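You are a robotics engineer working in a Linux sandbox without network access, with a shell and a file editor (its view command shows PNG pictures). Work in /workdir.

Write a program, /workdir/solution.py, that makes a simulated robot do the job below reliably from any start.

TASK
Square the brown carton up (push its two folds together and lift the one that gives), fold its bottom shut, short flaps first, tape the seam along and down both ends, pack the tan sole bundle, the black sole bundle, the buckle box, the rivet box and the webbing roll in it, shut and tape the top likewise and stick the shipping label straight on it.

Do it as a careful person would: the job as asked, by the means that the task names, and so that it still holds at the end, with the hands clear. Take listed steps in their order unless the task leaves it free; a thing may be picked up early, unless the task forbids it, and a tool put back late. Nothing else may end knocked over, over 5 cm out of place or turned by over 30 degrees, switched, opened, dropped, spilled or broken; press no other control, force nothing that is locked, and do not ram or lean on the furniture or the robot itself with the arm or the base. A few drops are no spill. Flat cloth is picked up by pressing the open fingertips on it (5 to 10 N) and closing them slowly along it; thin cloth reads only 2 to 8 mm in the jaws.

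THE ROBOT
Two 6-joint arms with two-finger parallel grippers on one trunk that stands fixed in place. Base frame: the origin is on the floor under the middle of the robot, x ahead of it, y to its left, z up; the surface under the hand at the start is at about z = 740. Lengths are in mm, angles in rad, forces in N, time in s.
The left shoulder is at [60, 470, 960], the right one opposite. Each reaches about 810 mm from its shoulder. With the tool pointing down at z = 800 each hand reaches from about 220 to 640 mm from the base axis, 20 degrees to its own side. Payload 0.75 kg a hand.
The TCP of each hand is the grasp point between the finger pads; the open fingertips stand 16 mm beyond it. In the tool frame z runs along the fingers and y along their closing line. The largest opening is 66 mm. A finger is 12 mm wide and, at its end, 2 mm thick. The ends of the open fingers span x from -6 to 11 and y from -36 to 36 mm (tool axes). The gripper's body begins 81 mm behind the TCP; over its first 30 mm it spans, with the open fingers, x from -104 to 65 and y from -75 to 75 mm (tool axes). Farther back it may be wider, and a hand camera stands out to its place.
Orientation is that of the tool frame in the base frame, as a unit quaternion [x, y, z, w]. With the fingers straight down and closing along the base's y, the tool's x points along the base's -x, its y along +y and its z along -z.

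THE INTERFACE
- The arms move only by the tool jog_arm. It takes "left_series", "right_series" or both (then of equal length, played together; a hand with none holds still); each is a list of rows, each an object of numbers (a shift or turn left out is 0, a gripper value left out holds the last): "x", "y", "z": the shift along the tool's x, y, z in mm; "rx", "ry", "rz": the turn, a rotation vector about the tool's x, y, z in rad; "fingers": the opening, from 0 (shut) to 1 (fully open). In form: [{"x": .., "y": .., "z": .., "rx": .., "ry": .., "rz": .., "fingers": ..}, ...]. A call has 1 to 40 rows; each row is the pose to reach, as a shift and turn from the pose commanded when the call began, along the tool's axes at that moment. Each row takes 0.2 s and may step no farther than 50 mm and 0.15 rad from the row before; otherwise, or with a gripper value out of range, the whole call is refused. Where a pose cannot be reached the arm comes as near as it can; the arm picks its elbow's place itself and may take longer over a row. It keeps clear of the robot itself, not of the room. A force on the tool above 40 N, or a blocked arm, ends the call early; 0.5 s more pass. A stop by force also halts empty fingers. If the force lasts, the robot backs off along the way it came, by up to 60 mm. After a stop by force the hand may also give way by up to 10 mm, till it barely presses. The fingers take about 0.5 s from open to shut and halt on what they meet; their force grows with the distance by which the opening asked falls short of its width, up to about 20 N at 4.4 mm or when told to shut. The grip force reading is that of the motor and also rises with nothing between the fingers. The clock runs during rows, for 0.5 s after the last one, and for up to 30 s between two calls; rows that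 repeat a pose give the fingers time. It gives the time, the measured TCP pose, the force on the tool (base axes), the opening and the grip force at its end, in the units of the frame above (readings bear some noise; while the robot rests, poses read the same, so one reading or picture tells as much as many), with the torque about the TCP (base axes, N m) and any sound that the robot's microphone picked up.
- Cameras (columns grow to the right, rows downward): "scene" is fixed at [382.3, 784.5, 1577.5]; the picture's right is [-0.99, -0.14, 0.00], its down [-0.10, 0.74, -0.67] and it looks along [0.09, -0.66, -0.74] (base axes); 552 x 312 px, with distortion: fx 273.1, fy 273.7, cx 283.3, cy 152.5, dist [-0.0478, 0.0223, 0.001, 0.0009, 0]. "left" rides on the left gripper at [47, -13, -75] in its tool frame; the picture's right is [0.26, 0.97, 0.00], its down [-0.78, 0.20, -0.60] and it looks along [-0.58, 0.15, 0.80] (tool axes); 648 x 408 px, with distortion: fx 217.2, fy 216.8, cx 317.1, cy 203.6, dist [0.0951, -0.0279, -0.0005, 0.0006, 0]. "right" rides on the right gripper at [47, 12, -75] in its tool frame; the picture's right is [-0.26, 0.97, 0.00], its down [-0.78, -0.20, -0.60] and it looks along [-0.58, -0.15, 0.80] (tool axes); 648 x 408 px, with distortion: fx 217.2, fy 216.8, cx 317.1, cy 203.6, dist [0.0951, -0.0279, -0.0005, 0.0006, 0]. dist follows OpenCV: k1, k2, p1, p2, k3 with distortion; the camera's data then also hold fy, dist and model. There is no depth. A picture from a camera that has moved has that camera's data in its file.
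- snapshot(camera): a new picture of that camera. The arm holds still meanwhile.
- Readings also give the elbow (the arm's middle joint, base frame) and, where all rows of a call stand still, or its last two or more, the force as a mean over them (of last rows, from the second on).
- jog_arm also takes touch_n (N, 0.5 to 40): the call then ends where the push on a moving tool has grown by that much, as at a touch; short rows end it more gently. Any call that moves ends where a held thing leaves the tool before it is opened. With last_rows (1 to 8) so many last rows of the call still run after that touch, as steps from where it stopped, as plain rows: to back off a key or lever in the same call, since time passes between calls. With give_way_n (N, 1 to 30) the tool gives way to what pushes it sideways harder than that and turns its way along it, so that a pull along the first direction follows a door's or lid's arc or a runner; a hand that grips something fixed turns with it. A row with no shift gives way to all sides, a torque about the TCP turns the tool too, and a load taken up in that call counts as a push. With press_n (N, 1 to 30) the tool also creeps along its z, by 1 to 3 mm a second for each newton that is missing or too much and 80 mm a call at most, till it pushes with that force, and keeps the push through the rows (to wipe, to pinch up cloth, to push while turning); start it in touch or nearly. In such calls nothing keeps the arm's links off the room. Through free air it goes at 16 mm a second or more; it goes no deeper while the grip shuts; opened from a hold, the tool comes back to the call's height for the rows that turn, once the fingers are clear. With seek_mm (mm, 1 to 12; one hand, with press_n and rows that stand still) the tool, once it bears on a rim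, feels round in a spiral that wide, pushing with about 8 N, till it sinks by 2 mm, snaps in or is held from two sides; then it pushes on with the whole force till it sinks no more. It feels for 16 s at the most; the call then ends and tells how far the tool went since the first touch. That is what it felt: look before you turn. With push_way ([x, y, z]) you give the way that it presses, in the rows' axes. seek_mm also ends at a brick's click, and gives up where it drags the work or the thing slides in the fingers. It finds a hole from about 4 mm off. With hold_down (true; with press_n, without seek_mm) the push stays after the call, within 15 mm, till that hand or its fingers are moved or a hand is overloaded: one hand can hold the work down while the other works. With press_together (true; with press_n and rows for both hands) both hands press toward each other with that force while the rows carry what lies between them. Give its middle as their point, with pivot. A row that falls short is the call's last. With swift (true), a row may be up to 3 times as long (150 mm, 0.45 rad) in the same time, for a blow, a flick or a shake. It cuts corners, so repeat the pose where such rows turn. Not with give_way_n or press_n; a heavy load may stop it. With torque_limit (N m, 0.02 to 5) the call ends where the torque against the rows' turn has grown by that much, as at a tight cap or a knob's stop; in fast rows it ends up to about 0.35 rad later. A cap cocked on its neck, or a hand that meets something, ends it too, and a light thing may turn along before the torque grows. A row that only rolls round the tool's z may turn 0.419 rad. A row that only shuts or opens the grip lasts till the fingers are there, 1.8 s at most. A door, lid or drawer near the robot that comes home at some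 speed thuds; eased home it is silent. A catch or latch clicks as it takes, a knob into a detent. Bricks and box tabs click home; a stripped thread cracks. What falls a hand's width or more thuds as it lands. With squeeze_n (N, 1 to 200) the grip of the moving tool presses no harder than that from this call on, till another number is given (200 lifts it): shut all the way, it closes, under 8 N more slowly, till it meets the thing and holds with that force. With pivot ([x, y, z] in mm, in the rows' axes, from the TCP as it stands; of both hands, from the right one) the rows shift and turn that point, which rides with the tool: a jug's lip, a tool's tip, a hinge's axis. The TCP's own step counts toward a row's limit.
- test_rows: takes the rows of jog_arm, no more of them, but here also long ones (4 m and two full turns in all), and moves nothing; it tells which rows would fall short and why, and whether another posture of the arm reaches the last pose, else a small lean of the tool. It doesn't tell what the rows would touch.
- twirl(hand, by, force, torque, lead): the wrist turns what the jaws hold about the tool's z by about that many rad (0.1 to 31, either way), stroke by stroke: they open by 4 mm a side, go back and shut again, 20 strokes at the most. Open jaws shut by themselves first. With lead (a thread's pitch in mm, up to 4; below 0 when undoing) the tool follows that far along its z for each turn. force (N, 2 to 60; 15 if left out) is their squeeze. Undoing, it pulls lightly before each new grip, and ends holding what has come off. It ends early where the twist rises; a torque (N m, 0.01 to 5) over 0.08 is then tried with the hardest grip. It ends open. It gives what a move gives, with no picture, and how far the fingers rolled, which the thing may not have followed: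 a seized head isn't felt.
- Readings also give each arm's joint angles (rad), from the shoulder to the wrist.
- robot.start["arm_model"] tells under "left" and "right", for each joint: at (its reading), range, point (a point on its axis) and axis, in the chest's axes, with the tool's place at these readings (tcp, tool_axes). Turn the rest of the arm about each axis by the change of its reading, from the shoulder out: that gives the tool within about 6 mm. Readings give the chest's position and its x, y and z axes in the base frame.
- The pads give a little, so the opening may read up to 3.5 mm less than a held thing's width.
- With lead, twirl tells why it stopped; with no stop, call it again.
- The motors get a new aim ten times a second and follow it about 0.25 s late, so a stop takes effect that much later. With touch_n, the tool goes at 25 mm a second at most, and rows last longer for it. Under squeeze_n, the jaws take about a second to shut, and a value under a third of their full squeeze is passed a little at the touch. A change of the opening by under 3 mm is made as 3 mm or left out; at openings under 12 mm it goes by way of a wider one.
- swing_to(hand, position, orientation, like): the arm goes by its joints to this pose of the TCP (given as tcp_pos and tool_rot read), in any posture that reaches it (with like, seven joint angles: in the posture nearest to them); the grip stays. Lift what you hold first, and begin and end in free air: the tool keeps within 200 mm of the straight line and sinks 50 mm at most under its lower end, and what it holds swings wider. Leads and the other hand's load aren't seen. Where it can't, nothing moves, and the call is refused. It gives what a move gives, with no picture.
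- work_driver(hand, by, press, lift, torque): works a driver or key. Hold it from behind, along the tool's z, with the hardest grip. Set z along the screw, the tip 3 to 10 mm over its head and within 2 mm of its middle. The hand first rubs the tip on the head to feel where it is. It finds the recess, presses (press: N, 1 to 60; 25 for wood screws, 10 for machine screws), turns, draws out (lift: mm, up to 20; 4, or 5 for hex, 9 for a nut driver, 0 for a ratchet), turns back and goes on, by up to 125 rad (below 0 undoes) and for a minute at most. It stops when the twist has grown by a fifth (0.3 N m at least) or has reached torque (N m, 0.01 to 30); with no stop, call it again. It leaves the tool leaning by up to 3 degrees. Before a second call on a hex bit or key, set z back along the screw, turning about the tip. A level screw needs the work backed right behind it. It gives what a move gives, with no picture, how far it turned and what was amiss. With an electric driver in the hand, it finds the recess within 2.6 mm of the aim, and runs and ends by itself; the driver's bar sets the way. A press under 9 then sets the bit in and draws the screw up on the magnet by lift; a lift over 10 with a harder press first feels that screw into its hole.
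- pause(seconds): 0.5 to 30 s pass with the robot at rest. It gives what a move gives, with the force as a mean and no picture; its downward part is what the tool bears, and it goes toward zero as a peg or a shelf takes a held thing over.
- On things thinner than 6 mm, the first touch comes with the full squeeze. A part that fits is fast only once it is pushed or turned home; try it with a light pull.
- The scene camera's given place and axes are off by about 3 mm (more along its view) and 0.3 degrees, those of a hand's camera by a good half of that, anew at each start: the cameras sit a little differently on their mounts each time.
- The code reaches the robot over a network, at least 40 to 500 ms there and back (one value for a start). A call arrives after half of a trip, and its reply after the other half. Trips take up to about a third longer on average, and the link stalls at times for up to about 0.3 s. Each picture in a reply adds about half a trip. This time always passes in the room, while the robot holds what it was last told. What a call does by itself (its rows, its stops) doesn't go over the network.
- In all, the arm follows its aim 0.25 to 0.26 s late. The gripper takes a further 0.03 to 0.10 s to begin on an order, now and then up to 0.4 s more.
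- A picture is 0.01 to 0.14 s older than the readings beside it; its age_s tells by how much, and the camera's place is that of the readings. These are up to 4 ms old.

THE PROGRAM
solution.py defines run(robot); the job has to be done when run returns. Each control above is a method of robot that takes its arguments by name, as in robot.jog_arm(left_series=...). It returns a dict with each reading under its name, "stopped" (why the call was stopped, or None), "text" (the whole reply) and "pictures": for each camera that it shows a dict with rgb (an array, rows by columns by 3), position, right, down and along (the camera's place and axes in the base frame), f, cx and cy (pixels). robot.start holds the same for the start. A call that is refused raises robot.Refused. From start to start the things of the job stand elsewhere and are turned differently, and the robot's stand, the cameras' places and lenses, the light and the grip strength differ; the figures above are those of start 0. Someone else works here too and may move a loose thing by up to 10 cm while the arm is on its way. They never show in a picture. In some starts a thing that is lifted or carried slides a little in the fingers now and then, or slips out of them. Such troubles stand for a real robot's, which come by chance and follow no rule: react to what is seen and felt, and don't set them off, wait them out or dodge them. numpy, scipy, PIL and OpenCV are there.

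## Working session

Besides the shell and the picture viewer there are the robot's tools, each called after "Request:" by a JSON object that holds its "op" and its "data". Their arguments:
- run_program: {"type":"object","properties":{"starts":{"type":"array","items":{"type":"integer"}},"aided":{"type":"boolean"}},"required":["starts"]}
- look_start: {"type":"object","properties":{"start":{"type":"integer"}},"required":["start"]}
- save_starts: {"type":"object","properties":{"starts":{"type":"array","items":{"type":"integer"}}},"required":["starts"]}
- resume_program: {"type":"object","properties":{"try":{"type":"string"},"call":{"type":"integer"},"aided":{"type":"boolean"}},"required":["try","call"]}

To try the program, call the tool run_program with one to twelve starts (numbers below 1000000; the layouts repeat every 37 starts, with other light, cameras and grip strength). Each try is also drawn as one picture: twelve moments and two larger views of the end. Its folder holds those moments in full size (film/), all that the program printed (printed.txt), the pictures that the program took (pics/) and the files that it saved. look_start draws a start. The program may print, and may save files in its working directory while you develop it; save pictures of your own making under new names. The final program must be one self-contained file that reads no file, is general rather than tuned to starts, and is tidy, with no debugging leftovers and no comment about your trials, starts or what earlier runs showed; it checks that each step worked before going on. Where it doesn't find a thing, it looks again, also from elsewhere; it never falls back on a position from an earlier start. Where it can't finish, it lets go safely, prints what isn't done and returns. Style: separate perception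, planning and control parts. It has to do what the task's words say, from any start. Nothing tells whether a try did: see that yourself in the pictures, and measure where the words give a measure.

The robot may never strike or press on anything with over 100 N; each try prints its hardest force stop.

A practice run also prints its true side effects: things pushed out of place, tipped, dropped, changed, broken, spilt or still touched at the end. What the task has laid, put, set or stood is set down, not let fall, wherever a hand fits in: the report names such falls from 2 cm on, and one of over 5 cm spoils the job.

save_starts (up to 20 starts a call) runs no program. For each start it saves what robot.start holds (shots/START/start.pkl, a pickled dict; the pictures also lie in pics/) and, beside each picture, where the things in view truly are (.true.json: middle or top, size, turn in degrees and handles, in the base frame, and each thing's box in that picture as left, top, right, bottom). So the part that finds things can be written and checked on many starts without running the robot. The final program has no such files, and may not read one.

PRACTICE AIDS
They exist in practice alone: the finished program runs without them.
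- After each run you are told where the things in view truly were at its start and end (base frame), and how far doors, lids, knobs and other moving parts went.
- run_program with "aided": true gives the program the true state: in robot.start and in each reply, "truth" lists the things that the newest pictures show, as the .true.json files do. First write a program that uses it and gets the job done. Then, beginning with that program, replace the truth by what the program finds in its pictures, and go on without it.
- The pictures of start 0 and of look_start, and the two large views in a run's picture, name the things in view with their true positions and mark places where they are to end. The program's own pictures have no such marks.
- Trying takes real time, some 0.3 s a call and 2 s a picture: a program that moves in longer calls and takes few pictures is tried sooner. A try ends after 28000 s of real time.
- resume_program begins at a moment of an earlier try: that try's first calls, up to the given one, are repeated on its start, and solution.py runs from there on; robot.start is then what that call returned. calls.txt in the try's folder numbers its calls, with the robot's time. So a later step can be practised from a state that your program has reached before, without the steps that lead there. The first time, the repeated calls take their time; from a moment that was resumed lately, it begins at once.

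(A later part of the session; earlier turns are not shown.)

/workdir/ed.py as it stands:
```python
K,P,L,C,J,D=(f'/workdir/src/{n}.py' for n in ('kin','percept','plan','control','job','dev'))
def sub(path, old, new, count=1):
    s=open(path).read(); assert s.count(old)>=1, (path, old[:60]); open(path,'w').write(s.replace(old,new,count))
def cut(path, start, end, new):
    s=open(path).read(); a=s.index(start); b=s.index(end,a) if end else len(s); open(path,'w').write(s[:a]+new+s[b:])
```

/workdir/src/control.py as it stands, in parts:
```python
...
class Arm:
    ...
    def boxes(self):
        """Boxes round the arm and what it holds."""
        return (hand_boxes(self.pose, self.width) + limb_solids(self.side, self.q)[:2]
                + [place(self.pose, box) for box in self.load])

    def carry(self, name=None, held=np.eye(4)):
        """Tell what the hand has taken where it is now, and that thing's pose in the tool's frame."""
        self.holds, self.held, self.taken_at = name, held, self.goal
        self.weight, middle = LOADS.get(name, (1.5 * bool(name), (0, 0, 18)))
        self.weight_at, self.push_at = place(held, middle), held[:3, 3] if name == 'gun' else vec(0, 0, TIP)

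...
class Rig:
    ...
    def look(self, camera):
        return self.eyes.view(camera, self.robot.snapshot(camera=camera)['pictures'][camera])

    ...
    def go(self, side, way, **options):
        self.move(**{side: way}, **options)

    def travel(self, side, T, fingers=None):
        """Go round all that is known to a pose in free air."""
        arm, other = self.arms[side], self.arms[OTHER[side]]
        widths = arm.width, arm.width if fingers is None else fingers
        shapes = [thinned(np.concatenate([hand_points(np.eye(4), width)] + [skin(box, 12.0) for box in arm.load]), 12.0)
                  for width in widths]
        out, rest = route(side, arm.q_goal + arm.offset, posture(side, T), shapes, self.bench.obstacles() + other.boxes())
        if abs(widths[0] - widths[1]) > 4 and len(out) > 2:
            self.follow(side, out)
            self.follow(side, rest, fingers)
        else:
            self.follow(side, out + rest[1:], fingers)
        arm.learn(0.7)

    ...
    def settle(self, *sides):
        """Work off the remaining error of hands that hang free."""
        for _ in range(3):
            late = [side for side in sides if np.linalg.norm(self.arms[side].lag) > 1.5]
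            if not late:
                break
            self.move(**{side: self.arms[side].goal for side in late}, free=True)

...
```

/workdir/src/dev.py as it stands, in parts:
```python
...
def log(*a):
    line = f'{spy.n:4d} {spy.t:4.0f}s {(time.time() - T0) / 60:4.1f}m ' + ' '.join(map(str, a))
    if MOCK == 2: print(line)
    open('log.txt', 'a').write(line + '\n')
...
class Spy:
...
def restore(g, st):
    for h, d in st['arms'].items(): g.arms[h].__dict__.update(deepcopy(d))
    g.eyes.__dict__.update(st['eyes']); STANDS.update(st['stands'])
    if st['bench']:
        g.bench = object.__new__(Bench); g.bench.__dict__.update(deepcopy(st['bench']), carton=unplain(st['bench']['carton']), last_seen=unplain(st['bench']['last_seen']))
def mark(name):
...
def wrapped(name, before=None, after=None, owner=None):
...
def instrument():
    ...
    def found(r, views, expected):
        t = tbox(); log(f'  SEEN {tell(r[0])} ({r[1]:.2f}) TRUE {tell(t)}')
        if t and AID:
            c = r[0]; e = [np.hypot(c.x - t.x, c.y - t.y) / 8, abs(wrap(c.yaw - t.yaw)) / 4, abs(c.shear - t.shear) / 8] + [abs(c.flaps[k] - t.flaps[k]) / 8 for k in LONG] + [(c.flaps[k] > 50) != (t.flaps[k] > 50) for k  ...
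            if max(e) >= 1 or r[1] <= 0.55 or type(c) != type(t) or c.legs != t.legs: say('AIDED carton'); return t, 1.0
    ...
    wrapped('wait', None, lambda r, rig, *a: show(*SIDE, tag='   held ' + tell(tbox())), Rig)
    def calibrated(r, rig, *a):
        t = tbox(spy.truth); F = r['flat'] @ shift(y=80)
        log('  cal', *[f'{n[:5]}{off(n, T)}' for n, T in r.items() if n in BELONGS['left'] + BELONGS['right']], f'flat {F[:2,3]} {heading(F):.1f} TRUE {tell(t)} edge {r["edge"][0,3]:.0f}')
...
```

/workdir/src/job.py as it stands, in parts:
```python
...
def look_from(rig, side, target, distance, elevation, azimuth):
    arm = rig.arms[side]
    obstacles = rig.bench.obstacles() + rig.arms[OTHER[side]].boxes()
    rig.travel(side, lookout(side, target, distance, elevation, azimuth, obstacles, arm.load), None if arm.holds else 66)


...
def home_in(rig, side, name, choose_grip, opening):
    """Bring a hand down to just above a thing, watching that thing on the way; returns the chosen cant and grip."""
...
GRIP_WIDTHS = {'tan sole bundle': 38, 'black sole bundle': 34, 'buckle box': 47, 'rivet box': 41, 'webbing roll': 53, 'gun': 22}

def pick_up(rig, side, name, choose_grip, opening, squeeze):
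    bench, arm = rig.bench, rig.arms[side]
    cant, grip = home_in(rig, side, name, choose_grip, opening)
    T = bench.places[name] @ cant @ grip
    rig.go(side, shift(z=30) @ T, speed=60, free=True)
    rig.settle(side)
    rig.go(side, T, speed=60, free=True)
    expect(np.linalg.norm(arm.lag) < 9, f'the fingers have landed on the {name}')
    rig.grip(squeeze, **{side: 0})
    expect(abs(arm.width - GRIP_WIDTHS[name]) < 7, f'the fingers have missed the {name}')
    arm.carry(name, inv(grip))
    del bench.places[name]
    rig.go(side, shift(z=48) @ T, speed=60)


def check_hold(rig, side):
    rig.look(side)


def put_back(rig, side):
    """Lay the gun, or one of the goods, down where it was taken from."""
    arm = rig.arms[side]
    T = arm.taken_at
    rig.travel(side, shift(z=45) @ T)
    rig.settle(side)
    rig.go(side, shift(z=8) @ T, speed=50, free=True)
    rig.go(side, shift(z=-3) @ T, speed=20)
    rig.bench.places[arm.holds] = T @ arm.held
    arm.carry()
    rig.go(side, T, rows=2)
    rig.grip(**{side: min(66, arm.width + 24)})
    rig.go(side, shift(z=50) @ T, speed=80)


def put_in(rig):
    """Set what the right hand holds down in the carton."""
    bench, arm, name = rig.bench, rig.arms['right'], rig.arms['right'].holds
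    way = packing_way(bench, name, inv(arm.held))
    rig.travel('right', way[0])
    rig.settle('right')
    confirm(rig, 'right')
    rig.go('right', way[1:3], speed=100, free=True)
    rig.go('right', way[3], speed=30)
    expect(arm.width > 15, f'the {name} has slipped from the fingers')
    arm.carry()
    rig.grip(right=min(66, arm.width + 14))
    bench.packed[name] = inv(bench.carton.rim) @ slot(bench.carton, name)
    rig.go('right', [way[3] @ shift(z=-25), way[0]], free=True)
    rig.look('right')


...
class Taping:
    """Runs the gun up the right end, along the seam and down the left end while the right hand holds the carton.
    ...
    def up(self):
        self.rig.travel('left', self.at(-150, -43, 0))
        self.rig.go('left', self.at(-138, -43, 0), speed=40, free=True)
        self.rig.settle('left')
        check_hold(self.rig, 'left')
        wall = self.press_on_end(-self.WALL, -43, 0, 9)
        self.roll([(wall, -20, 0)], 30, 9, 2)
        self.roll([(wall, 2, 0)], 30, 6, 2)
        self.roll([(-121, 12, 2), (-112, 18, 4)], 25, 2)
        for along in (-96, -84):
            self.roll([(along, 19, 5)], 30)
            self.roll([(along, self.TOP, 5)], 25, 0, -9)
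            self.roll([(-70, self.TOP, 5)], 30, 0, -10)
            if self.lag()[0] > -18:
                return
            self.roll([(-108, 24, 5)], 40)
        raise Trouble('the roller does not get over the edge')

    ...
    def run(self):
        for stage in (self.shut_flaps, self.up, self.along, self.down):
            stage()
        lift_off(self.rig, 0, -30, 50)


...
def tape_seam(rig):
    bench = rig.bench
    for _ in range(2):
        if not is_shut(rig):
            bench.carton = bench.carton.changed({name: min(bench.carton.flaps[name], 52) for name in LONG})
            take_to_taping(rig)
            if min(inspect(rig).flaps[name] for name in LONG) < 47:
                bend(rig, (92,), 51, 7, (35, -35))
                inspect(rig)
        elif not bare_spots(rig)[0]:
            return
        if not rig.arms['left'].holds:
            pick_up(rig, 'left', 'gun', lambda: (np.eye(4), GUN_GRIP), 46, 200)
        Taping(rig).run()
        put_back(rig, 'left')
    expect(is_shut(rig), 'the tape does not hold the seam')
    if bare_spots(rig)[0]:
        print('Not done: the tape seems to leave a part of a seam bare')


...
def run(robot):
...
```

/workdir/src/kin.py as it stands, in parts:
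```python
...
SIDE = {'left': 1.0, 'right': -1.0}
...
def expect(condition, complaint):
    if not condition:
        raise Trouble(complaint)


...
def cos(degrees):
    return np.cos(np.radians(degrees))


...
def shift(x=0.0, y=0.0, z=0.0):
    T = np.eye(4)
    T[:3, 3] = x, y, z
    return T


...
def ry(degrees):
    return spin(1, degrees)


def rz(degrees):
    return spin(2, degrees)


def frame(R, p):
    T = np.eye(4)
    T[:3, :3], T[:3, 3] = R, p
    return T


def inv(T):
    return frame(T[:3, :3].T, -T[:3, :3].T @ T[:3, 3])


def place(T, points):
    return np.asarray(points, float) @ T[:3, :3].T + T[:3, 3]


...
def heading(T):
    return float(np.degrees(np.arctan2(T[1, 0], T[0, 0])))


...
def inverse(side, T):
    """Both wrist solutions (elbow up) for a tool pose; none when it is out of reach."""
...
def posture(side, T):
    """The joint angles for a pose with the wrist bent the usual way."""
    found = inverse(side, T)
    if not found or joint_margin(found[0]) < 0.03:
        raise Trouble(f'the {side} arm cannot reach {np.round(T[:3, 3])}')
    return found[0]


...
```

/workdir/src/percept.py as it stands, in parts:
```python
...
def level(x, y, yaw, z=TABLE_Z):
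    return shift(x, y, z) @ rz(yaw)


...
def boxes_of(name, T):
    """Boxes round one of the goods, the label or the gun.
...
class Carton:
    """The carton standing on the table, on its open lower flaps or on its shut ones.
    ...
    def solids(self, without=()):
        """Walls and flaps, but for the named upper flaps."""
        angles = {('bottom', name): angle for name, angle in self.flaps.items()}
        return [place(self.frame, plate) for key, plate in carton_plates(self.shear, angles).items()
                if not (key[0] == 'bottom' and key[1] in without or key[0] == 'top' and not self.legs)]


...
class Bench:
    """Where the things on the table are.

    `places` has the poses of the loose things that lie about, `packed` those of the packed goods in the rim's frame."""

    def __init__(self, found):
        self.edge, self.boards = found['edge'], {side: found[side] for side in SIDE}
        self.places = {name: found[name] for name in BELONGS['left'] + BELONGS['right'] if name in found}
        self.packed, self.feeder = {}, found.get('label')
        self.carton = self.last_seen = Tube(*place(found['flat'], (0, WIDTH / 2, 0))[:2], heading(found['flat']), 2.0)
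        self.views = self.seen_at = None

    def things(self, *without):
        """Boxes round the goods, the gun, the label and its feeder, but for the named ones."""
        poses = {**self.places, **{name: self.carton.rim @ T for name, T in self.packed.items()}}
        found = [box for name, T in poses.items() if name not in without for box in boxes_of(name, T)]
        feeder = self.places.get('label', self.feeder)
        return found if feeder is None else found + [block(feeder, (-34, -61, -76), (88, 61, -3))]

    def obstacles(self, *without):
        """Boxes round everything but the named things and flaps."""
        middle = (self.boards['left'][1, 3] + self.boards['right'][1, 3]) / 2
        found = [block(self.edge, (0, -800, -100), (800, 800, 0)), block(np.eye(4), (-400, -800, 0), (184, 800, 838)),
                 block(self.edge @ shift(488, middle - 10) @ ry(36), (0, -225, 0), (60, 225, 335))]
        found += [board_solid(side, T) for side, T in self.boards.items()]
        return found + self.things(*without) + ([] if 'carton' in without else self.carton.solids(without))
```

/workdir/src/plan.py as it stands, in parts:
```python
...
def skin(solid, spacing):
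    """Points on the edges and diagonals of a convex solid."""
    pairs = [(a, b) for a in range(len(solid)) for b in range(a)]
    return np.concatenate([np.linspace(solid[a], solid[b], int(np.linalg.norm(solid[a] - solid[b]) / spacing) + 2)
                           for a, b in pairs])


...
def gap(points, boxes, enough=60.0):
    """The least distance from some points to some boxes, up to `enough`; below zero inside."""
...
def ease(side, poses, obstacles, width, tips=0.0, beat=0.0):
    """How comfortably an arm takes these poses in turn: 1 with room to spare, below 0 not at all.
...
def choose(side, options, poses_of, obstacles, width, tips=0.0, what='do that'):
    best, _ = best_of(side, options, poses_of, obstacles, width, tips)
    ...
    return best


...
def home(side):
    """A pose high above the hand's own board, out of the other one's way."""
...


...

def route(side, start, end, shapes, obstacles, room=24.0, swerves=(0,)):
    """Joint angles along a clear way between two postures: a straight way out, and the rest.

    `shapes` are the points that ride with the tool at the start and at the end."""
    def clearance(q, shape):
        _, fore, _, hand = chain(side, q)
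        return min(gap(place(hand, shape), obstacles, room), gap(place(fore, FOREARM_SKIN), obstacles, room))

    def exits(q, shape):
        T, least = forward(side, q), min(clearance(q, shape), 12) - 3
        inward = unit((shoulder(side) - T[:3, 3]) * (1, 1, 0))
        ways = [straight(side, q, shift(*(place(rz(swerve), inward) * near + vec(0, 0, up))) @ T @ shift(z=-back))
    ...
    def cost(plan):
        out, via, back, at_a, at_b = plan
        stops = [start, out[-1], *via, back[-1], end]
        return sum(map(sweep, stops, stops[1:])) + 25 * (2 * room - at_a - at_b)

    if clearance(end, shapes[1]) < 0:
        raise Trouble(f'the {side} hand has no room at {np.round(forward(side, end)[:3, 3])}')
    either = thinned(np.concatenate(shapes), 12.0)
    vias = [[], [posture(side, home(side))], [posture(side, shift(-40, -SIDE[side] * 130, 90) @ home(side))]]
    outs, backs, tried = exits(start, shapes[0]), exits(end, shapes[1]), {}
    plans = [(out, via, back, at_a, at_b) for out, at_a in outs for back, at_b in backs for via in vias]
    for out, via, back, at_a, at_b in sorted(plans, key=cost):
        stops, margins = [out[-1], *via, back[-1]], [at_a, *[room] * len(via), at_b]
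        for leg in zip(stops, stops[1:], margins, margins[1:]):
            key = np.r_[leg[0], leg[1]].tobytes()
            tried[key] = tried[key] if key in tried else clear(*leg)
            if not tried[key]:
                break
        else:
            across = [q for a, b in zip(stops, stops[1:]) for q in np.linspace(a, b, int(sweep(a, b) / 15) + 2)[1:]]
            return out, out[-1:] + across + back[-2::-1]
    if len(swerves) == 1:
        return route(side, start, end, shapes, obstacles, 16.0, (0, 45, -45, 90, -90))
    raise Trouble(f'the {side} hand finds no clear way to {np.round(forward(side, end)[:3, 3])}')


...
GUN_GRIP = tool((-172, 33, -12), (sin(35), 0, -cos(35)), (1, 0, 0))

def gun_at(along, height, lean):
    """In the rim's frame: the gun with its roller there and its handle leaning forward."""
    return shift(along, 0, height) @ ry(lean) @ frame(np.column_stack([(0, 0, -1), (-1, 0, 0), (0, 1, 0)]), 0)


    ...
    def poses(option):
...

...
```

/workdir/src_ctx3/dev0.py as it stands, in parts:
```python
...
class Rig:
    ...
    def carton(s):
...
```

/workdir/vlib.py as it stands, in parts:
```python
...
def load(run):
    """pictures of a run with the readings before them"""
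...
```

```bash
cd /workdir && sed -n 284,456p src/percept.py; cat vlib.py; sed -n 1,60p src/kin.py
```

```text
def level(x, y, yaw, z=TABLE_Z):
    return shift(x, y, z) @ rz(yaw)


def evidence(views, colour, z=TABLE_Z, grid=GRID):
    """On a level grid: towards 1 where the views show the colour, towards -1 where not, 0 where unseen."""
    votes, count = np.zeros(grid.shape[:2]), np.zeros(grid.shape[:2])
    for view in views:
        value, seen = view.from_above(view.colour(colour), z, grid)
        votes += (2 * value - 1) * seen
        count += seen
    return (votes / (count + 0.3)).astype(np.float32)


def within(middle, size, grid=GRID):
    """The grid cells inside a rectangle."""
    local = (grid - middle[:2]) @ rz(middle[2])[:2, :2]
    return np.all(np.abs(local) < np.asarray(size) / 2, axis=-1)


def best_rectangle(votes, size, allowed=True, rim=20.0, yaws=range(-90, 90, 4), grid=GRID):
    """The place (x, y, yaw) where a rectangle is best filled and its rim is not, and a score up to 1."""
    cell = grid[1, 0, 0] - grid[0, 0, 0]
    half = np.array(size) / 2
    span = np.ceil((np.linalg.norm(half) + rim) / cell)
    x, y = np.mgrid[-span:span + 1, -span:span + 1] * cell
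    best = (-1.0, None)
    for yaw in yaws:
        beyond = np.maximum(np.abs(x * cos(yaw) + y * sin(yaw)) - half[0], np.abs(y * cos(yaw) - x * sin(yaw)) - half[1])
        inside, outside = beyond < 0, (beyond >= 0) & (beyond < rim)
        kernel = (inside / inside.sum() - outside / outside.sum()).astype(np.float32) / 2
        score = np.where(allowed, cv2.filter2D(votes, -1, kernel, borderType=cv2.BORDER_CONSTANT), -1)
        at = np.unravel_index(score.argmax(), score.shape)
        best = max(best, (float(score[at]), np.r_[grid[at], yaw]), key=lambda found: found[0])
    return best[1], best[0]


FLAT = carton_plates(2.0)
FLAT_SIZE = (HEIGHT + 2 * FLAP, LENGTH + WIDTH)
BOARD_SIZES = {'right': (300.0, 240.0), 'left': (340.0, 280.0)}


def board_solid(side, T):
    half = np.array(BOARD_SIZES[side]) / 2
    return block(T, (*-half, 0), (*half, 9))


def slot_depth(views, T):
    """How dark the slots between the upper flaps are, if the flat carton's middle has this pose."""
    depths = []
    for sign in (1, -1):
        x, y = np.meshgrid(sign * np.arange(62, 120, 4.0), np.arange(16, 45, 1.0), indexing='ij')
        grid = place(T, np.dstack([x, y, 0 * x]))[..., :2]
        for view in views:
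            light, seen = view.from_above(view.light, TABLE_Z + 12, grid)
            if seen.all():
                profile = light.mean(axis=0)
                depths.append(np.median(profile) - profile[8:-8].min())
    return np.mean(depths) if depths else 0.0


def right_way_round(views, T):
    """The pose of the flat carton's middle, turned so that the bottom flaps are towards its -x."""
    return max((T, T @ rz(180)), key=lambda way: slot_depth(views, way))


def search_flat(views):
    """The rough pose of the flat carton's middle."""
    middle, score = best_rectangle(evidence(views, 'card', TABLE_Z + 10), FLAT_SIZE, WORK_AREA)
    if score < 0.45:
        raise Trouble('the flat carton is not to be seen')
    return right_way_round(views, level(*middle))


def search_table(views):
    """Rough poses of the flat carton, the boards to either side of it and the table's near edge."""
    flat, table = search_flat(views), evidence(views, 'table')
    table[within(np.r_[flat[:2, 3], heading(flat)], np.add(FLAT_SIZE, 16))] = 1
    found = {side: level(*best_rectangle(-table, size, WORK_AREA & (SIDE[side] * (GRID[..., 1] - flat[1, 3]) > 150))[0])
             for side, size in BOARD_SIZES.items()}
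    rise = np.convolve(table[:, np.abs(GRID[0, :, 1]) < 550].mean(axis=1), vec(1, 1, 1, -1, -1, -1), 'same')
    return {**found, 'flat': flat, 'edge': level(GRID[5 + rise[5:60].argmax(), 0, 0], 0, 0)}


GOODS = {'tan sole bundle': (142, 54, 38), 'black sole bundle': (129, 49, 38), 'buckle box': (75, 48, 36),
         'rivet box': (60, 42, 32), 'webbing roll': (54, 54, 25)}
BOARD_Z, GUN_Z, LABEL_Z = 749.0, 778.0, 824.0
LABEL_SIZE = (114.0, 76.0)
BELONGS = {'left': ['gun', 'label'], 'right': list(GOODS)}

# What marks each thing out: colour, middle, size on the table and height.  A sole's band lies towards its heel.
MARKS = {'buckle box': ('green', (0, 0), (75, 48), 36), 'rivet box': ('yellow', (0, 0), (60, 42), 32),
         'webbing roll': ('blue', (0, 0), (54, 54), 25), 'tan sole bundle': ('red', (-17, 0), (22, 47), 38),
         'black sole bundle': ('white', (-15, 0), (22, 43), 38)}


def boxes_of(name, T):
    """Boxes round one of the goods, the label or the gun.

    The frame of the first two lies under their middle, x along their length.  The gun's lies in the middle of its
    roller, x towards its nose, y towards the roll, z along the axles."""
    if name == 'gun':
        return [block(T, (-160, 27, -29), (-54, 95, 29)), block(T, (-141, 8, -29), (-73, 114, 29)),
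                block(T, (-54, -14, -29), (12, 45, 29)), block(T, (-296, 21, -17), (-160, 45, 17))]
    length, width, height = (*LABEL_SIZE, 0.1) if name == 'label' else GOODS[name]
    return [block(T, (-length / 2, -width / 2, 0), (length / 2, width / 2, height))]


def looks_of(name, T):
    """The coloured parts of a thing."""
    if name in BOARD_SIZES:
        return [('board', [board_solid(name, T)])]
    if name == 'flat':
        return [('board', [place(T @ shift(y=WIDTH / 2), plate) for plate in FLAT.values()])]
    if name == 'edge':
        return [('table', [block(T, (0, -500, -0.1), (12, 500, 0))])]
    if name == 'gun':
        return [('red', [disc(T @ shift(-107, 60, 25), 35.7)]), ('red', [block(T, (-293, 23, -16.5), (-166, 43, 16.5))])]
    if name == 'label':
        return [('white', boxes_of(name, T))]
    colour, middle, (length, width), height = MARKS[name]
    if length == width:
        return [(colour, [disc(T @ shift(z=z), width / 2) for z in (2, height)])]
    return [(colour, [block(T @ shift(*middle), (-length / 2, -width / 2, 1), (length / 2, width / 2, height))])]


def moved_by(T, change):
    """A pose shifted and turned on the table."""
    return shift(*change[:2]) @ T @ rz(change[2])


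def patch(middle, half, cell):
    return np.dstack(np.meshgrid(*[np.arange(m - half, m + half, cell) for m in middle[:2]], indexing='ij'))


def end_contrast(views, name, T):
    """How much of an edge the pictures show round both ends of a sole."""
    length, width, height = GOODS[name]
    angles = np.arange(-60, 61, 15)
    way = np.column_stack([cos(angles), sin(angles), 0 * angles])
    way = np.concatenate([way, -way])
    rim = way * (0.4 * width) + np.sign(way[:, :1]) * vec(length / 2 - 0.4 * width, 0, 0) + vec(0, 0, height)
    found = []
    for view in views:
        pixels = view.project(place(T, rim[:, None] + way[:, None] * np.arange(-6, 7, 2.0)[:, None]).reshape(-1, 3))[0]
        pixels = pixels.reshape(len(rim), -1, 2)
        strips = np.dstack([view.sample(image, pixels) for image in (view.light, 4 * view.r, 2 * view.b)])
        steps = np.linalg.norm(strips[:, 2:] - strips[:, :-2], axis=2).max(axis=1)
        found += list(np.minimum(steps, 0.3)[~view.sample(view.hidden, pixels, 1).any(axis=1)])
    return np.mean(found) if found else 0.0


def search_goods(views, names, middle, taken):
    """Rough poses of those of the named goods that show within reach of a place, leaving out the `taken` boxes."""
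    grid, found = patch(middle, 290, 2.5), {}
    free = np.ones(grid.shape[:2], bool)
    for box in taken:
        free &= ~within(np.r_[box[:, :2].mean(axis=0), 0], np.ptp(box[:, :2], axis=0), grid)
    for name, (colour, offset, size, height) in MARKS.items():
        if name in names:
            votes = evidence(views, colour, BOARD_Z + height, grid)
            if name.endswith('box'):
                sticker = np.minimum(evidence(views, 'white', BOARD_Z + height, grid), cv2.dilate(votes, np.ones((17, 17))))
                votes = np.maximum(votes, sticker)
            spot, score = best_rectangle(votes, size, free, 10, range(-90, 90, 6) if size[0] != size[1] else (0,), grid)
            if score > 0.3:
                ways = [level(*spot, BOARD_Z) @ rz(turn) @ shift(*np.negative(offset)) for turn in (0, 180)]
                found[name] = max(ways, key=lambda T: end_contrast(views, name, T)) if any(offset) else ways[0]
                free &= ~within(spot, np.add(size, 24), grid)
    return found

import pickle,numpy as np,cv2,sys,glob,types
for f in ('kin','percept','plan','control','job','dev'): exec(compile(open(f'/workdir/src/{f}.py').read(),f'/workdir/src/{f}.py','exec'))
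spy=types.SimpleNamespace(now={},truth={},shear=2.0,n=0,t=0)
def load(run):
    """pictures of a run with the readings before them"""
    lg=pickle.load(open(f'/workdir/runs/{run}/log.pkl','rb')); out=[]; last=None; truth={}
    for e in lg:
        r=e['reply']; now={t['name']:t for t in r.get('truth',[])}; truth=dict(truth,**now)
        if 'left_joint angles' in r: last=r
        for c,p in r['cams'].items():
            out.append(dict(n=e['n'],cam=c,meta=p,file=f'/workdir/runs/{run}/p{e["n"]:03d}_{c}.png',reading=last,truth=truth,now=now,state=e.get('state'),tag=e.get('tag')))
    return out
def rig_of(s):
    r=Rig(types.SimpleNamespace(start=s['reading']))
    if s['state']: restore(r,s['state'])
    r.take(s['reading']); spy.now,spy.truth=s['now'],s['truth']; return r
def pic(s): return dict(s['meta'],rgb=cv2.imread(s['file'])[:,:,::-1])
def view_of(s,things=False):
    r=rig_of(s); v=r.eyes.view(s['cam'],pic(s))
    if things: v.hide(r.bench.things(*r.bench.packed)+[place(a.pose,b) for a in r.arms.values() for b in a.load])
    return v
def draw(v,parts,scale=1,wire=False):
    im=np.clip(v.rgb,0,255).astype(np.uint8)[:,:,::-1].copy(); im[v.hidden>0]=im[v.hidden>0]//2+np.uint8([40,0,0])
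    im=cv2.resize(im,None,fx=scale,fy=scale,interpolation=cv2.INTER_CUBIC)
    for c,solids in parts:
        if wire:
            pairs=edges_of(solids); share=np.tile(np.linspace(0,1,25),len(pairs)); pairs=np.repeat(pairs,25,0)
        else: pairs,share,normal=v.outline(solids)
        if not len(pairs): continue
        px,ok=v.project(along_edges(np.concatenate(solids),pairs,share))
        for u in px[ok]: cv2.circle(im,tuple(np.round((u+.5)*scale-.5).astype(int).tolist()),0 if wire else 1,(255,0,255),-1)
    return im
def tile(ims,cols,path):
    H=max(i.shape[0] for i in ims);W=max(i.shape[1] for i in ims); M=np.zeros(((len(ims)+cols-1)//cols*H,cols*W,3),np.uint8)
    for k,i in enumerate(ims): M[k//cols*H:k//cols*H+i.shape[0],k%cols*W:k%cols*W+i.shape[1]]=i
    cv2.imwrite(path,M)
def grey(a): return cv2.cvtColor(np.clip(128+127*a,0,255).astype(np.uint8),cv2.COLOR_GRAY2BGR)
def face(v,F,x0,x1,y0,y1,px=3,step=20):
    """picture rectified on the xy plane of frame F (x right, y up)"""
    Y,X=np.meshgrid(np.arange(y1,y0,-1/px),np.arange(x0,x1,1/px),indexing='ij')
    p,ok=v.project(place(F,np.dstack([X,Y,0*X]).reshape(-1,3))); p=np.where(ok[:,None],p,-50).reshape(*X.shape,2)
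    im=np.clip(v.sample(v.rgb,p),0,255).astype(np.uint8)[:,:,::-1].copy()
    for y in range(int(np.ceil(y0/step)*step),int(y1),step):
        r=int((y1-y)*px); cv2.putText(im,str(y),(0,r+4),0,.35,(0,255,255),1)
        for x in range(int(np.ceil(x0/step)*step),int(x1),step): cv2.circle(im,(int((x-x0)*px),r),1,(0,255,255),-1)
    for x in range(int(np.ceil(x0/step)*step),int(x1),step): cv2.putText(im,str(x),(int((x-x0)*px)-10,10),0,.35,(0,255,255),1)
    return im
from contextlib import suppress
from copy import copy

import cv2
import numpy as np
from scipy.spatial.transform import Rotation

# ======================================================================
# Geometry.  Poses are 4 x 4 matrices in mm; angles are degrees, except joint angles.
# ======================================================================

SIDE = {'left': 1.0, 'right': -1.0}
OTHER = {'left': 'right', 'right': 'left'}
UPPER_ARM, FOREARM, HAND, ELBOW_OFFSET, REACH = 305.8, 300.0, 199.7, 0.1965, 596.0
TIP = 16.0
JOINT_RANGE = np.array([[-3.054, 3.054], [-1.815, 1.221], [0.035, 3.106],
                        [-3.054, 3.054], [-1.832, 2.199], [-3.054, 3.054]])


class Trouble(Exception):
    """A step cannot be carried out or did not work."""


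def expect(condition, complaint):
    if not condition:
        raise Trouble(complaint)


def vec(*values):
    return np.array(values, float)


def unit(v):
    return np.asarray(v, float) / np.linalg.norm(v)


def cos(degrees):
    return np.cos(np.radians(degrees))


def sin(degrees):
    return np.sin(np.radians(degrees))


def wrap(angle, period=360.0):
    return (angle + period / 2) % period - period / 2


def shift(x=0.0, y=0.0, z=0.0):
    T = np.eye(4)
    T[:3, 3] = x, y, z
    return T


def spin(axis, degrees):
    T = np.eye(4)
    a, b = (axis + 1) % 3, (axis + 2) % 3
    T[a, a] = T[b, b] = cos(degrees)
    T[b, a] = sin(degrees)
    T[a, b] = -T[b, a]
```

```bash
cd /workdir && cat > t7.py <<'E'
from vlib import *
Ls=pickle.load(open('layouts.pkl','rb'))
def raising(drag):
    return [shift(12-drag*184*(1-cos(a)),0,-29)@ry(a)@shift(-12,0,29) for a in range(0,76,15)]
for k in range(37):
    T=Ls[k]['gun']; c=place(T,(-141,50,0))
    s=f'{k} {c[:2].round()} {heading(T):.0f}'
    for drag in (0,0.5,1):
        P=[T@R@GUN_GRIP for R in raising(drag)]; P.append(shift(z=40)@P[-1])
        q=[inverse('left',p) for p in P]
        s+=f' | {ease("left",P,[],22):.2f}'
        if drag==0.5: s+=' q5 '+str([int(np.degrees(x[0][4])) if x else None for x in q])+' q4 '+str([int(np.degrees(x[0][3])) if x else None for x in q][::3])+' q6 '+str([int(np.degrees(x[0][5])) if x else None for x in q][::3])
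    print(s)
E
python3 t7.py; sed -n 60,199p src/kin.py | grep -n "^def \|^STANDS" 
```

```text
0 [455. 356.] -2 | -inf | -inf q5 [17, 24, 52, 79, 106, None, None] q4 [-125, 2, None] q6 [-31, -165, None] | -0.17
1 [454. 310.] 0 | -inf | -inf q5 [20, 28, 54, 80, 107, None, None] q4 [-101, 3, None] q6 [-46, -158, None] | -0.26
2 [438. 310.] -4 | -inf | -inf q5 [19, 25, 52, 78, 105, None, None] q4 [-112, 3, None] q6 [-38, -161, None] | -0.09
3 [454. 260.] 0 | -inf | -inf q5 [23, 32, 56, 82, 111, None, None] q4 [-84, 4, None] q6 [-57, -153, None] | -0.55
4 [494. 308.] -2 | -inf | -inf q5 [16, 29, 57, 86, None, None, None] q4 [-97, 3, None] q6 [-56, -161, None] | -inf
5 [454. 260.] 0 | -inf | -inf q5 [23, 32, 56, 82, 111, None, None] q4 [-84, 4, None] q6 [-57, -153, None] | -0.55
6 [417. 310.] -2 | -inf | -inf q5 [22, 25, 51, 76, 101, 129, None] q4 [-109, 3, None] q6 [-36, -159, None] | 0.21
7 [454. 360.] 0 | -inf | -inf q5 [18, 24, 52, 78, 105, None, None] q4 [-121, 2, None] q6 [-33, -164, None] | -0.12
8 [507. 312.] -1 | -inf | -inf q5 [16, 30, 58, 88, None, None, None] q4 [-93, 3, None] q6 [-61, -161, None] | -inf
9 [454. 360.] 0 | -inf | -inf q5 [18, 24, 52, 78, 105, None, None] q4 [-121, 2, None] q6 [-33, -164, None] | -0.12
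10 [453. 309.] 3 | -inf | -inf q5 [22, 29, 54, 80, 107, None, None] q4 [-95, 4, None] q6 [-49, -156, None] | -0.18
11 [416. 308.] -1 | -inf | -inf q5 [22, 26, 51, 76, 101, 129, None] q4 [-106, 4, None] q6 [-37, -158, None] | 0.23
12 [427. 258.] 2 | -inf | -inf q5 [26, 32, 55, 79, 105, None, None] q4 [-83, 5, None] q6 [-53, -150, None] | 0.01
13 [455. 262.] -2 | -inf | -inf q5 [21, 31, 56, 83, 112, None, None] q4 [-88, 4, None] q6 [-56, -155, None] | -0.62
14 [473. 408.] -2 | -inf | -inf q5 [14, 22, 52, 80, 108, None, None] q4 [-147, 1, None] q6 [-20, -172, None] | -0.33
15 [424. 307.] 0 | -inf | -inf q5 [22, 26, 52, 77, 102, None, None] q4 [-103, 4, None] q6 [-40, -157, None] | 0.16
16 [504. 360.] 0 | -inf | -inf q5 [14, 27, 56, 85, None, None, None] q4 [-110, 2, None] q6 [-48, -165, None] | -inf
17 [493. 257.] 1 | -inf | -inf q5 [22, 35, 60, 89, None, None, None] q4 [-76, 4, None] q6 [-69, -153, None] | -inf
18 [553. 361.] 0 | -inf | -inf q5 [11, 32, 62, 94, None, None, None] q4 [-90, 2, None] q6 [-72, -166, None] | -inf
19 [411. 206.] -1 | -inf | -inf q5 [28, 35, 56, 81, 107, None, None] q4 [-74, 5, None] q6 [-58, -146, None] | -0.11
20 [427. 262.] -2 | -inf | -inf q5 [23, 30, 54, 79, 106, None, None] q4 [-91, 4, None] q6 [-50, -154, None] | -0.08
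21 [458. 355.] 1 | -inf | -inf q5 [18, 25, 52, 79, 106, None, None] q4 [-116, 3, None] q6 [-37, -163, None] | -0.17
22 [504. 260.] 0 | -inf | -inf q5 [21, 35, 61, 90, None, None, None] q4 [-76, 4, None] q6 [-71, -155, None] | -inf
23 [454. 360.] 0 | -inf | -inf q5 [18, 24, 52, 78, 105, None, None] q4 [-121, 2, None] q6 [-33, -164, None] | -0.12
24 [504. 260.] 0 | -inf | -inf q5 [21, 35, 61, 90, None, None, None] q4 [-76, 4, None] q6 [-71, -155, None] | -inf
25 [447. 308.] -1 | -inf | -inf q5 [20, 27, 53, 79, 106, None, None] q4 [-103, 3, None] q6 [-44, -159, None] | -0.18
26 [504. 310.] 0 | -inf | -inf q5 [17, 31, 58, 87, None, None, None] q4 [-91, 3, None] q6 [-61, -160, None] | -inf
27 [509. 307.] -6 | -inf | -inf q5 [13, 29, 58, 88, None, None, None] q4 [-101, 2, None] q6 [-58, -165, None] | -inf
28 [455. 356.] 4 | -inf | -inf q5 [20, 26, 52, 78, 105, None, None] q4 [-109, 3, None] q6 [-39, -160, None] | -0.08
29 [454. 310.] 0 | -inf | -inf q5 [20, 28, 54, 80, 107, None, None] q4 [-101, 3, None] q6 [-46, -158, None] | -0.26
30 [454. 210.] 0 | -inf | -inf q5 [27, 37, 60, 86, None, None, None] q4 [-71, 5, None] q6 [-66, -148, None] | -inf
31 [419. 209.] 2 | -inf | -inf q5 [30, 36, 57, 81, 107, None, None] q4 [-71, 5, None] q6 [-60, -144, None] | -0.11
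32 [454. 210.] 0 | -inf | -inf q5 [27, 37, 60, 86, None, None, None] q4 [-71, 5, None] q6 [-66, -148, None] | -inf
33 [490. 360.] 5 | -inf | -inf q5 [18, 28, 55, 83, 113, None, None] q4 [-102, 3, None] q6 [-50, -161, None] | -0.73
34 [417. 257.] -2 | -inf | -inf q5 [24, 30, 53, 78, 104, None, None] q4 [-90, 4, None] q6 [-49, -153, None] | 0.05
35 [454. 210.] 0 | -inf | -inf q5 [27, 37, 60, 86, None, None, None] q4 [-71, 5, None] q6 [-66, -148, None] | -inf
36 [457. 312.] -5 | -inf | -inf q5 [17, 26, 53, 81, 109, None, None] q4 [-113, 2, None] q6 [-41, -163, None] | -0.40
5:def rx(degrees):
9:def ry(degrees):
13:def rz(degrees):
17:def frame(R, p):
23:def inv(T):
27:def place(T, points):
31:def nudge(six):
36:def as_six(T):
40:def heading(T):
44:def turned(T, degrees):
49:def tool(point, fingers, camera, back=TIP):
56:def tip_of(T):
60:def stand(side, error=np.zeros(5)):
65:STANDS = {side: stand(side) for side in SIDE}
68:def shoulder(side):
72:def chain(side, q, base=None):
81:def forward(side, q, base=None):
85:def inverse(side, T):
102:def nearest_posture(side, T, q):
108:def joint_margin(q):
112:def posture(side, T):
120:def joint_axes(side, q):
128:def gravity_levers(side, q):
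137:def between(A, B, share, about=TIP):
```

```bash
cd /workdir && cat > t7.py <<'E'
from vlib import *
Ls=pickle.load(open('layouts.pkl','rb'))
print({n:(T[:3,3].round(),round(heading(T))) for n,T in Ls[1].items() if hasattr(T,'shape')})
def raising(drag,turn):
    return [shift(-172,33)@rz(turn*a/56)@shift(172,-33)@shift(12-drag*184*(1-cos(a)),0,-27)@ry(a)@shift(-12,0,29) for a in range(0,57,14)]
def qs(P): return ' '.join(str(np.degrees(x[0])[3:].round().astype(int).tolist()).replace(' ','') if x else '-' for x in [inverse('left',p) for p in P])
for k in (1,6,14,18,19,22,27,30,33):
    T=Ls[k]['gun']; c=place(T,(-141,50,0))
    s=f'{k} {c[:2].round()} {heading(T):.0f}'
    for turn in (0,30,60,90):
      s+=' |'
      for drag in (0,0.5,1):
        P=[T@R@GUN_GRIP for R in raising(drag,turn)]; P.append(shift(z=30)@P[-1])
        s+=f' {ease("left",P,[],22):.2f}'
    print(s)
    P=[T@R@GUN_GRIP for R in raising(1,60)]
    print('    ',qs(P), '=>', qs([level(400,c[1]-40,h,900)@gun_at(0,0,0)@GUN_GRIP for h in (0,45,70,90)]))
c=Carton(385,-18,45,90,True)
print(qs([c.rim@gun_at(*s)@GUN_GRIP for s in ((-150,-43,0),(-96,15,5),(0,15,10),(90,15,35),(134,-12,77),(130,-37,24))]))
E
python3 t7.py; grep -h "grip l" runs/07[3-7]*/log.txt | head -0; for r in runs/07[3-7]_*; do python3 - $r <<'E'
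import pickle,sys
try:
    lg=pickle.load(open(sys.argv[1]+'/log.pkl','rb')); print(sys.argv[1][5:],max(e['reply'].get('left_gripper_force',0) for e in lg),max(e['reply'].get('right_gripper_force',0) for e in lg),end='; ')
except Exception as e: pass
E
done
```

```text
{'right': (array([ 469., -323.,  740.]), 1), 'tan sole bundle': (array([ 405., -250.,  749.]), 3), 'black sole bundle': (array([ 405., -340.,  749.]), 3), 'buckle box': (array([ 560., -242.,  749.]), -4), 'rivet box': (array([ 560., -320.,  749.]), -4), 'webbing roll': (array([ 545., -403.,  748.]), 0), 'label': (array([525., 460., 824.]), 0), 'left': (array([455., 388., 740.]), 1), 'gun': (array([595., 260., 778.]), 0), 'flat': (array([440.,  20., 740.]), 0), 'edge': (array([250.,   0., 740.]), 0)}
1 [454. 310.] 0 | 0.13 0.83 0.89 | 1.00 1.00 1.00 | 1.00 1.00 1.00 | 1.00 1.00 1.00
     [-100,20,-48] [-30,33,-108] [-7,53,-118] [7,68,-117] [21,75,-113] => [57,77,-97] [31,28,-38] [-41,32,52] [-56,52,80]
6 [417. 310.] -2 | 0.72 0.77 0.85 | 1.00 1.00 1.00 | 1.00 1.00 1.00 | 1.00 1.00 1.00
     [-108,22,-37] [-32,31,-104] [-8,51,-116] [7,65,-117] [21,72,-115] => [57,77,-97] [31,28,-38] [-41,32,52] [-56,52,80]
14 [473. 408.] -2 | -0.06 -0.05 -0.03 | 0.72 0.72 0.72 | 0.72 0.72 0.72 | 0.72 0.72 0.72
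     [-147,15,-21] [-25,25,-129] [-6,50,-135] [6,69,-132] [18,80,-127] => [53,92,-108] [51,46,-68] [-7,25,9] [-49,41,65]
18 [553. 361.] 0 | -inf -inf -inf | -inf -inf 0.51 | 0.51 0.51 0.51 | 0.51 0.51 0.51
     [-89,12,-74] [-21,35,-129] [-6,60,-130] [6,78,-125] [19,87,-117] => [55,85,-103] [43,36,-55] [-28,27,34] [-54,47,74]
19 [411. 206.] -1 | -inf 1.00 1.00 | 1.00 1.00 1.00 | 1.00 1.00 1.00 | 1.00 1.00 1.00
     [-74,29,-59] [-29,42,-95] [-8,57,-103] [7,67,-103] [22,70,-101] => [57,63,-87] [-3,22,4] [-51,41,67] [-56,61,83]
22 [504. 260.] 0 | -inf -inf 0.65 | -inf 0.73 1.00 | 1.00 1.00 1.00 | 1.00 1.00 1.00
     [-76,21,-72] [-25,40,-111] [-7,61,-116] [7,75,-112] [21,79,-107] => [57,70,-92] [15,23,-18] [-48,36,62] [-56,57,82]
27 [509. 307.] -6 | -inf -inf 0.46 | -inf 0.63 0.63 | 0.63 0.63 0.63 | 0.63 0.63 0.63
     [-101,13,-60] [-24,33,-124] [-6,57,-128] [6,74,-124] [19,83,-118] => [57,77,-97] [30,27,-37] [-42,32,53] [-56,52,80]
30 [454. 210.] 0 | -inf -inf 1.00 | 0.95 1.00 1.00 | 1.00 1.00 1.00 | 1.00 1.00 1.00
     [-71,27,-68] [-27,43,-101] [-8,60,-107] [7,71,-105] [22,74,-101] => [57,63,-87] [-2,22,2] [-51,40,67] [-56,61,83]
33 [490. 360.] 5 | -inf 0.71 0.75 | 0.95 0.95 0.95 | 0.95 0.95 0.95 | 0.95 0.95 0.95
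     [-101,18,-51] [-28,33,-113] [-7,55,-121] [7,70,-119] [20,77,-115] => [55,85,-103] [43,36,-55] [-29,28,35] [-54,47,74]
[-41,47,54] [-29,44,42] [-9,33,24] [55,41,-27] [92,69,-38] [51,33,-35]
073_start1 28.8 28.5; 073_start3 33.7 33.7; 073_start7 33.8 33.6; 074_start0 0.1 0.2; 074_start14 0.2 0.2; 074_start18 0.1 0.1; 074_start22 0.1 0.2; 074_start28 0.1 0.2; 074_start6 0.2 0.2; 075_start14 33.2 0.9; 076_start14 33.4 3.1; 077_start0 20.9 20.6; 077_start14 33.9 33.7; 077_start18 27.8 27.8; 077_start6 26.6 26.6; 
```

```bash
cd /workdir && grep -n "taken_at" -r src mock.py | cut -c1-170; cat > e1.py <<'E'
from ed import *
sub(L, '''def gun_at(along, height, lean):''', '''def lifting_way(bench, name, lying, grip):
    """The hand's way up with a thing.

    Lying flat in the air the gun would twist in the fingers, so it is raised on its nose and then carried upright."""
    if name != 'gun':
        return [shift(z=48) @ lying @ grip]

    def way(turn):
        raised = [lying @ shift(-172, 33) @ rz(turn * pitch / 56) @ shift(184 * cos(pitch), 0, -27) @ ry(pitch) @ shift(-12, -33, 29)
                  for pitch in (0, 14, 28, 42, 56)]
        return raised + [shift(z=90) @ raised[-1], level(420, bench.carton.y + 310, 45, 900) @ gun_at(0, 0, 0)]

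    shape = np.concatenate([skin(box, 15.0) for box in boxes_of('gun', np.eye(4))])
    others = bench.things('gun') + bench.carton.solids()
    ways = [[T @ grip for T in poses] for poses in map(way, (30, 45, 15, 60, 0, 80))
            if min(gap(place(T, shape), others) for T in poses[2:]) > 5]
    return choose('left', ways, lambda way: way[2:], others, 22, what='raise the gun')


def gun_at(along, height, lean):''')
sub(L, "def route(side, start, end, shapes, obstacles, room=24.0, swerves=(0,)):", "def route(side, start, end, shapes, obstacles, resting, room=24.0, swerves=(0,)):")
sub(L, "    `shapes` are the points that ride with the tool at the start and at the end.", "    `shapes` are the points that ride with the tool at the start and at the end; a detour leads past the pose `resting`.")
sub(L, "    vias = [[], [posture(side, home(side))], [posture(side, shift(-40, -SIDE[side] * 130, 90) @ home(side))]]\n",
       "    vias = [[]] + [inverse(side, T)[:1] for T in (resting, shift(-40, -SIDE[side] * 130, 90) @ resting)]\n")
sub(L, "return route(side, start, end, shapes, obstacles, 16.0,", "return route(side, start, end, shapes, obstacles, resting, 16.0,")
sub(C, '''    def carry(self, name=None, held=np.eye(4)):
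        """Tell what the hand has taken where it is now, and that thing's pose in the tool's frame."""
        self.holds, self.held, self.taken_at = name, held, self.goal
''', '''    def carry(self, name=None, held=np.eye(4), way_up=()):
        """Tell what the hand has taken where it is now, that thing's pose in the tool's frame, and how it is lifted."""
        self.holds, self.held, self.way_up = name, held, [self.goal, *way_up]
        self.resting = way_up[-1] if name == 'gun' else home(self.side)
''')
sub(C, "        out, rest = route(side, arm.q_goal + arm.offset, posture(side, T), shapes, self.bench.obstacles() + other.boxes())",
       "        out, rest = route(side, arm.q_goal + arm.offset, posture(side, T), shapes, self.bench.obstacles() + other.boxes(), arm.resting)")
cut(J, "def pick_up(", "def put_in(", '''def pick_up(rig, side, name, choose_grip, opening, squeeze):
    bench, arm = rig.bench, rig.arms[side]
    cant, grip = home_in(rig, side, name, choose_grip, opening)
    T, way_up = bench.places[name] @ cant @ grip, lifting_way(bench, name, bench.places[name] @ cant, grip)
    rig.go(side, shift(z=30) @ T, speed=60, free=True)
    rig.settle(side)
    rig.go(side, T, speed=60, free=True)
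    expect(np.linalg.norm(arm.lag) < 9, f'the fingers have landed on the {name}')
    rig.grip(squeeze, **{side: 0})
    expect(abs(arm.width - GRIP_WIDTHS[name]) < 7, f'the fingers have missed the {name}')
    arm.carry(name, inv(grip), way_up)
    bench.taken[name] = bench.places.pop(name)
    rig.go(side, way_up, speed=60)


def check_hold(rig):
    arm = rig.arms['left']
    rig.settle('left')
    for way in ((330, 20, 90), (300, 15, 115), (400, 30, 70)):
        look_from(rig, 'right', place(arm.pose @ arm.held, (-130, 45, 0)), *way)
        rig.look('right')
    rig.look('scene')


def put_back(rig, side):
    """Lay the gun, or one of the goods, down where it was taken from."""
    arm = rig.arms[side]
    T, *way_up = arm.way_up
    rig.travel(side, way_up[-1])
    rig.settle(side)
    rig.go(side, [*way_up[:0:-1], shift(z=8) @ T], speed=60)
    rig.go(side, shift(z=-3) @ T, speed=20)
    rig.bench.places[arm.holds] = rig.bench.taken[arm.holds]
    arm.carry()
    rig.go(side, T, rows=2)
    rig.grip(**{side: min(66, arm.width + 24)})
    rig.go(side, shift(z=50) @ T, speed=80)


''')
sub(J, "        check_hold(self.rig, 'left')\n", "")
sub(J, """46, 200)
        Taping(rig).run()""", """46, 200)
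        check_hold(rig)
        Taping(rig).run()""")
sub(P, "self.packed, self.feeder = {}, found.get('label')", "self.packed, self.taken, self.feeder = {}, {}, found.get('label')")
sub(P, """    `places` has the poses of the loose things that lie about, `packed` those of the packed goods in the rim's frame.""", """    `places` has the poses of the loose things that lie about, `taken` those from which things were picked up,
    and `packed` those of the packed goods in the rim's frame.""")
sub(D, "        g.bench = object.__new__(Bench); g.bench.__dict__.update(", "        g.bench = object.__new__(Bench); g.bench.taken = {}; g.bench.__dict__.update(")
sub(D, "    def calibrated(r", """    wrapped('lifting_way', None, lambda r, b, n, T, G: log('   turn', round(heading(r[4] @ inv(G) @ ry(-56)) - heading(T))) if n == 'gun' else None)
    def calibrated(r""")
E
python3 e1.py; cat mock.py | head -90; cat mockall.sh
```

```text
src/job.py:436:    T = arm.taken_at
src/control.py:75:        self.holds, self.held, self.taken_at = name, held, self.goal
"""python3 mock.py [-v] starts...: plan the whole job with believed = true state"""
import sys,pickle,os,time,numpy as np
sys.path.insert(0,'/workdir'); import truthutil
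def one(start,verbose):
    os.chdir('/workdir'); ns={}
    exec(compile(open('/workdir/solution.py').read(),'/workdir/solution.py','exec'),ns); ns['MOCK']=2 if verbose else 1
    N=type('N',(),{'__getattr__':lambda s,k:ns[k]})()
    class M:
        class Refused(Exception): pass
        def __init__(s):
            s.start=pickle.load(open(f'/workdir/shots/{start}/start.pkl','rb')); s.T=truthutil.things(start)
            s.start['truth']=list(s.T.values()); s.w={'left':66,'right':66}; s.t=0
        def adopt(s,g): pass
        def rep(s):
            r=dict(s.start); r['pictures']={}; r['text']='t:'; r['t']=s.t; r['truth']=[]
            for h,a in ns['g'].arms.items():
                r[h+'_joint angles']=list(np.insert(a.q_goal,2,0)); r[h+'_grip_width']=s.w[h]
            return r
        def jog_arm(s,**k):
            s.t+=0.8+0.2*max(len(k.get(h+'_series',[])) for h in s.w)
            for h in s.w:
                prev=np.eye(4)
                for r in k.get(h+'_series',[]):
                    T=N.nudge(np.array([r[a] for a in ('x','y','z','rx','ry','rz')])); d=N.as_six(N.inv(prev)@T); prev=T
                    if np.linalg.norm(d[:3])>50 or np.linalg.norm(d[3:])>.15: print('ROW TOO LONG',d)
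                    if 'fingers' in r: s.w[h]=r['fingers']*66 or (40 if ns['spy'].tag=='pick_up' else 2.5)
            return s.rep()
        def pause(s,seconds): s.t+=seconds; return s.rep()
    m=M(); L=pickle.load(open('/workdir/layouts.pkl','rb'))[start%37]
    def survey(rig):
        rig.move(N.leaning('left',*N.SURVEY[0]),N.leaning('right',*N.SURVEY[0]))
        rig.bench=N.Bench(L)
        for side,board in rig.bench.boards.items():
            for way in N.FROM_ABOVE[:2]: N.look_from(rig,side,N.place(board,(0,0,50)),*way)
    ns['STEPS'][0]=('survey',survey); ns['Rig'].look=lambda s,c:None
    rng=np.random.default_rng(start); last=[None]
    def noisy(v,e):
        if '-n' not in sys.argv or isinstance(e,N.Tube) or last[0] is not None and e.near(last[0],1,1): return e,1.0
        last[0]=e.changed(x=e.x+rng.uniform(-7,7),y=e.y+rng.uniform(-7,7),yaw=e.yaw+(rng.uniform(-4,7) if e.yaw<60 else rng.uniform(-3,4))); return last[0],1.0
    ns['carton_views']=lambda *a:[]; ns['find_carton']=noisy
    worst={}
    def watch(rig,tracks,fingers=None,*a,**k):
        if not rig.bench: return
        for h,tr in tracks.items():
            arm=rig.arms[h]; f=fingers.get(h) if isinstance(fingers,dict) else fingers
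            for n,T0 in rig.bench.places.items():
                if n==watch.name: continue
                for T in tr[::2]+tr[-1:]:
                    P=np.concatenate([N.hand_points(T,arm.width if f is None else f)]+[N.place(T,N.skin(b,15.)) for b in arm.load])
                    d=N.gap(P,N.boxes_of(n,T0),10); key=(ns['spy'].tag,h[0],n[:5]); worst[key]=min(worst.get(key,9),d)
    watch.name=None
    for f in ('pick_up','put_back','peel_label'): ns['wrapped'](f,lambda rig,*a,f=f: setattr(watch,'name',a[1] if f=='pick_up' else 'gun' if f=='put_back' else 'label'),lambda *a: setattr(watch,'name',None))
    ns['wrapped']('play',watch,None,N.Rig)
    ns['refine']=lambda v,n,T,*a: None if n=='label' and a and 'label' in ns['g'].bench.places else T
    if 'tape_contrasts' in ns: ns['tape_contrasts']=lambda v,c:np.full(15,1.0*(c.flaps['front']>85))
    if '-w' in sys.argv: ns['explain']()
    ex=ns['expect']; ns['expect']=lambda c,w: None if 'missed' in w else ex(c,w)
    src=open('/workdir/solution.py').read(); a=src.index('def open_tube'); b=src.index('\ndef ',a)
    exec(src[a:b].replace('if shear > 15 or','if True or'),ns)
    os.makedirs(f'/tmp/m{start}',exist_ok=True); os.chdir(f'/tmp/m{start}'); open('log.txt','w'); t=time.time(); print(f'[{start}]',end=' ',flush=True); ns['run'](m)
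    print(f'     calls {ns["spy"].n} sim {m.t:.0f}s cpu {time.time()-t:.0f}s',*[f'{"/".join(k)}:{d:.0f}' for k,d in worst.items() if d<3],flush=True)
for a in sys.argv[1:]:
    if a[0]!='-': one(int(a),'-v' in sys.argv)
#!/bin/bash
# mockall.sh [starts...]
S="${@:-$(seq 0 36)}"
export OMP_NUM_THREADS=1 OPENBLAS_NUM_THREADS=1
echo $S | tr ' ' '\n' | xargs -P 2 -I{} sh -c 'python3 mock.py $FLAGS {} > /tmp/mock_{}.txt 2>&1'
for s in $S; do cat /tmp/mock_$s.txt | cut -c1-170 | tr '\n' '|' | sed 's/  */ /g' | cut -c1-420; echo; done
```

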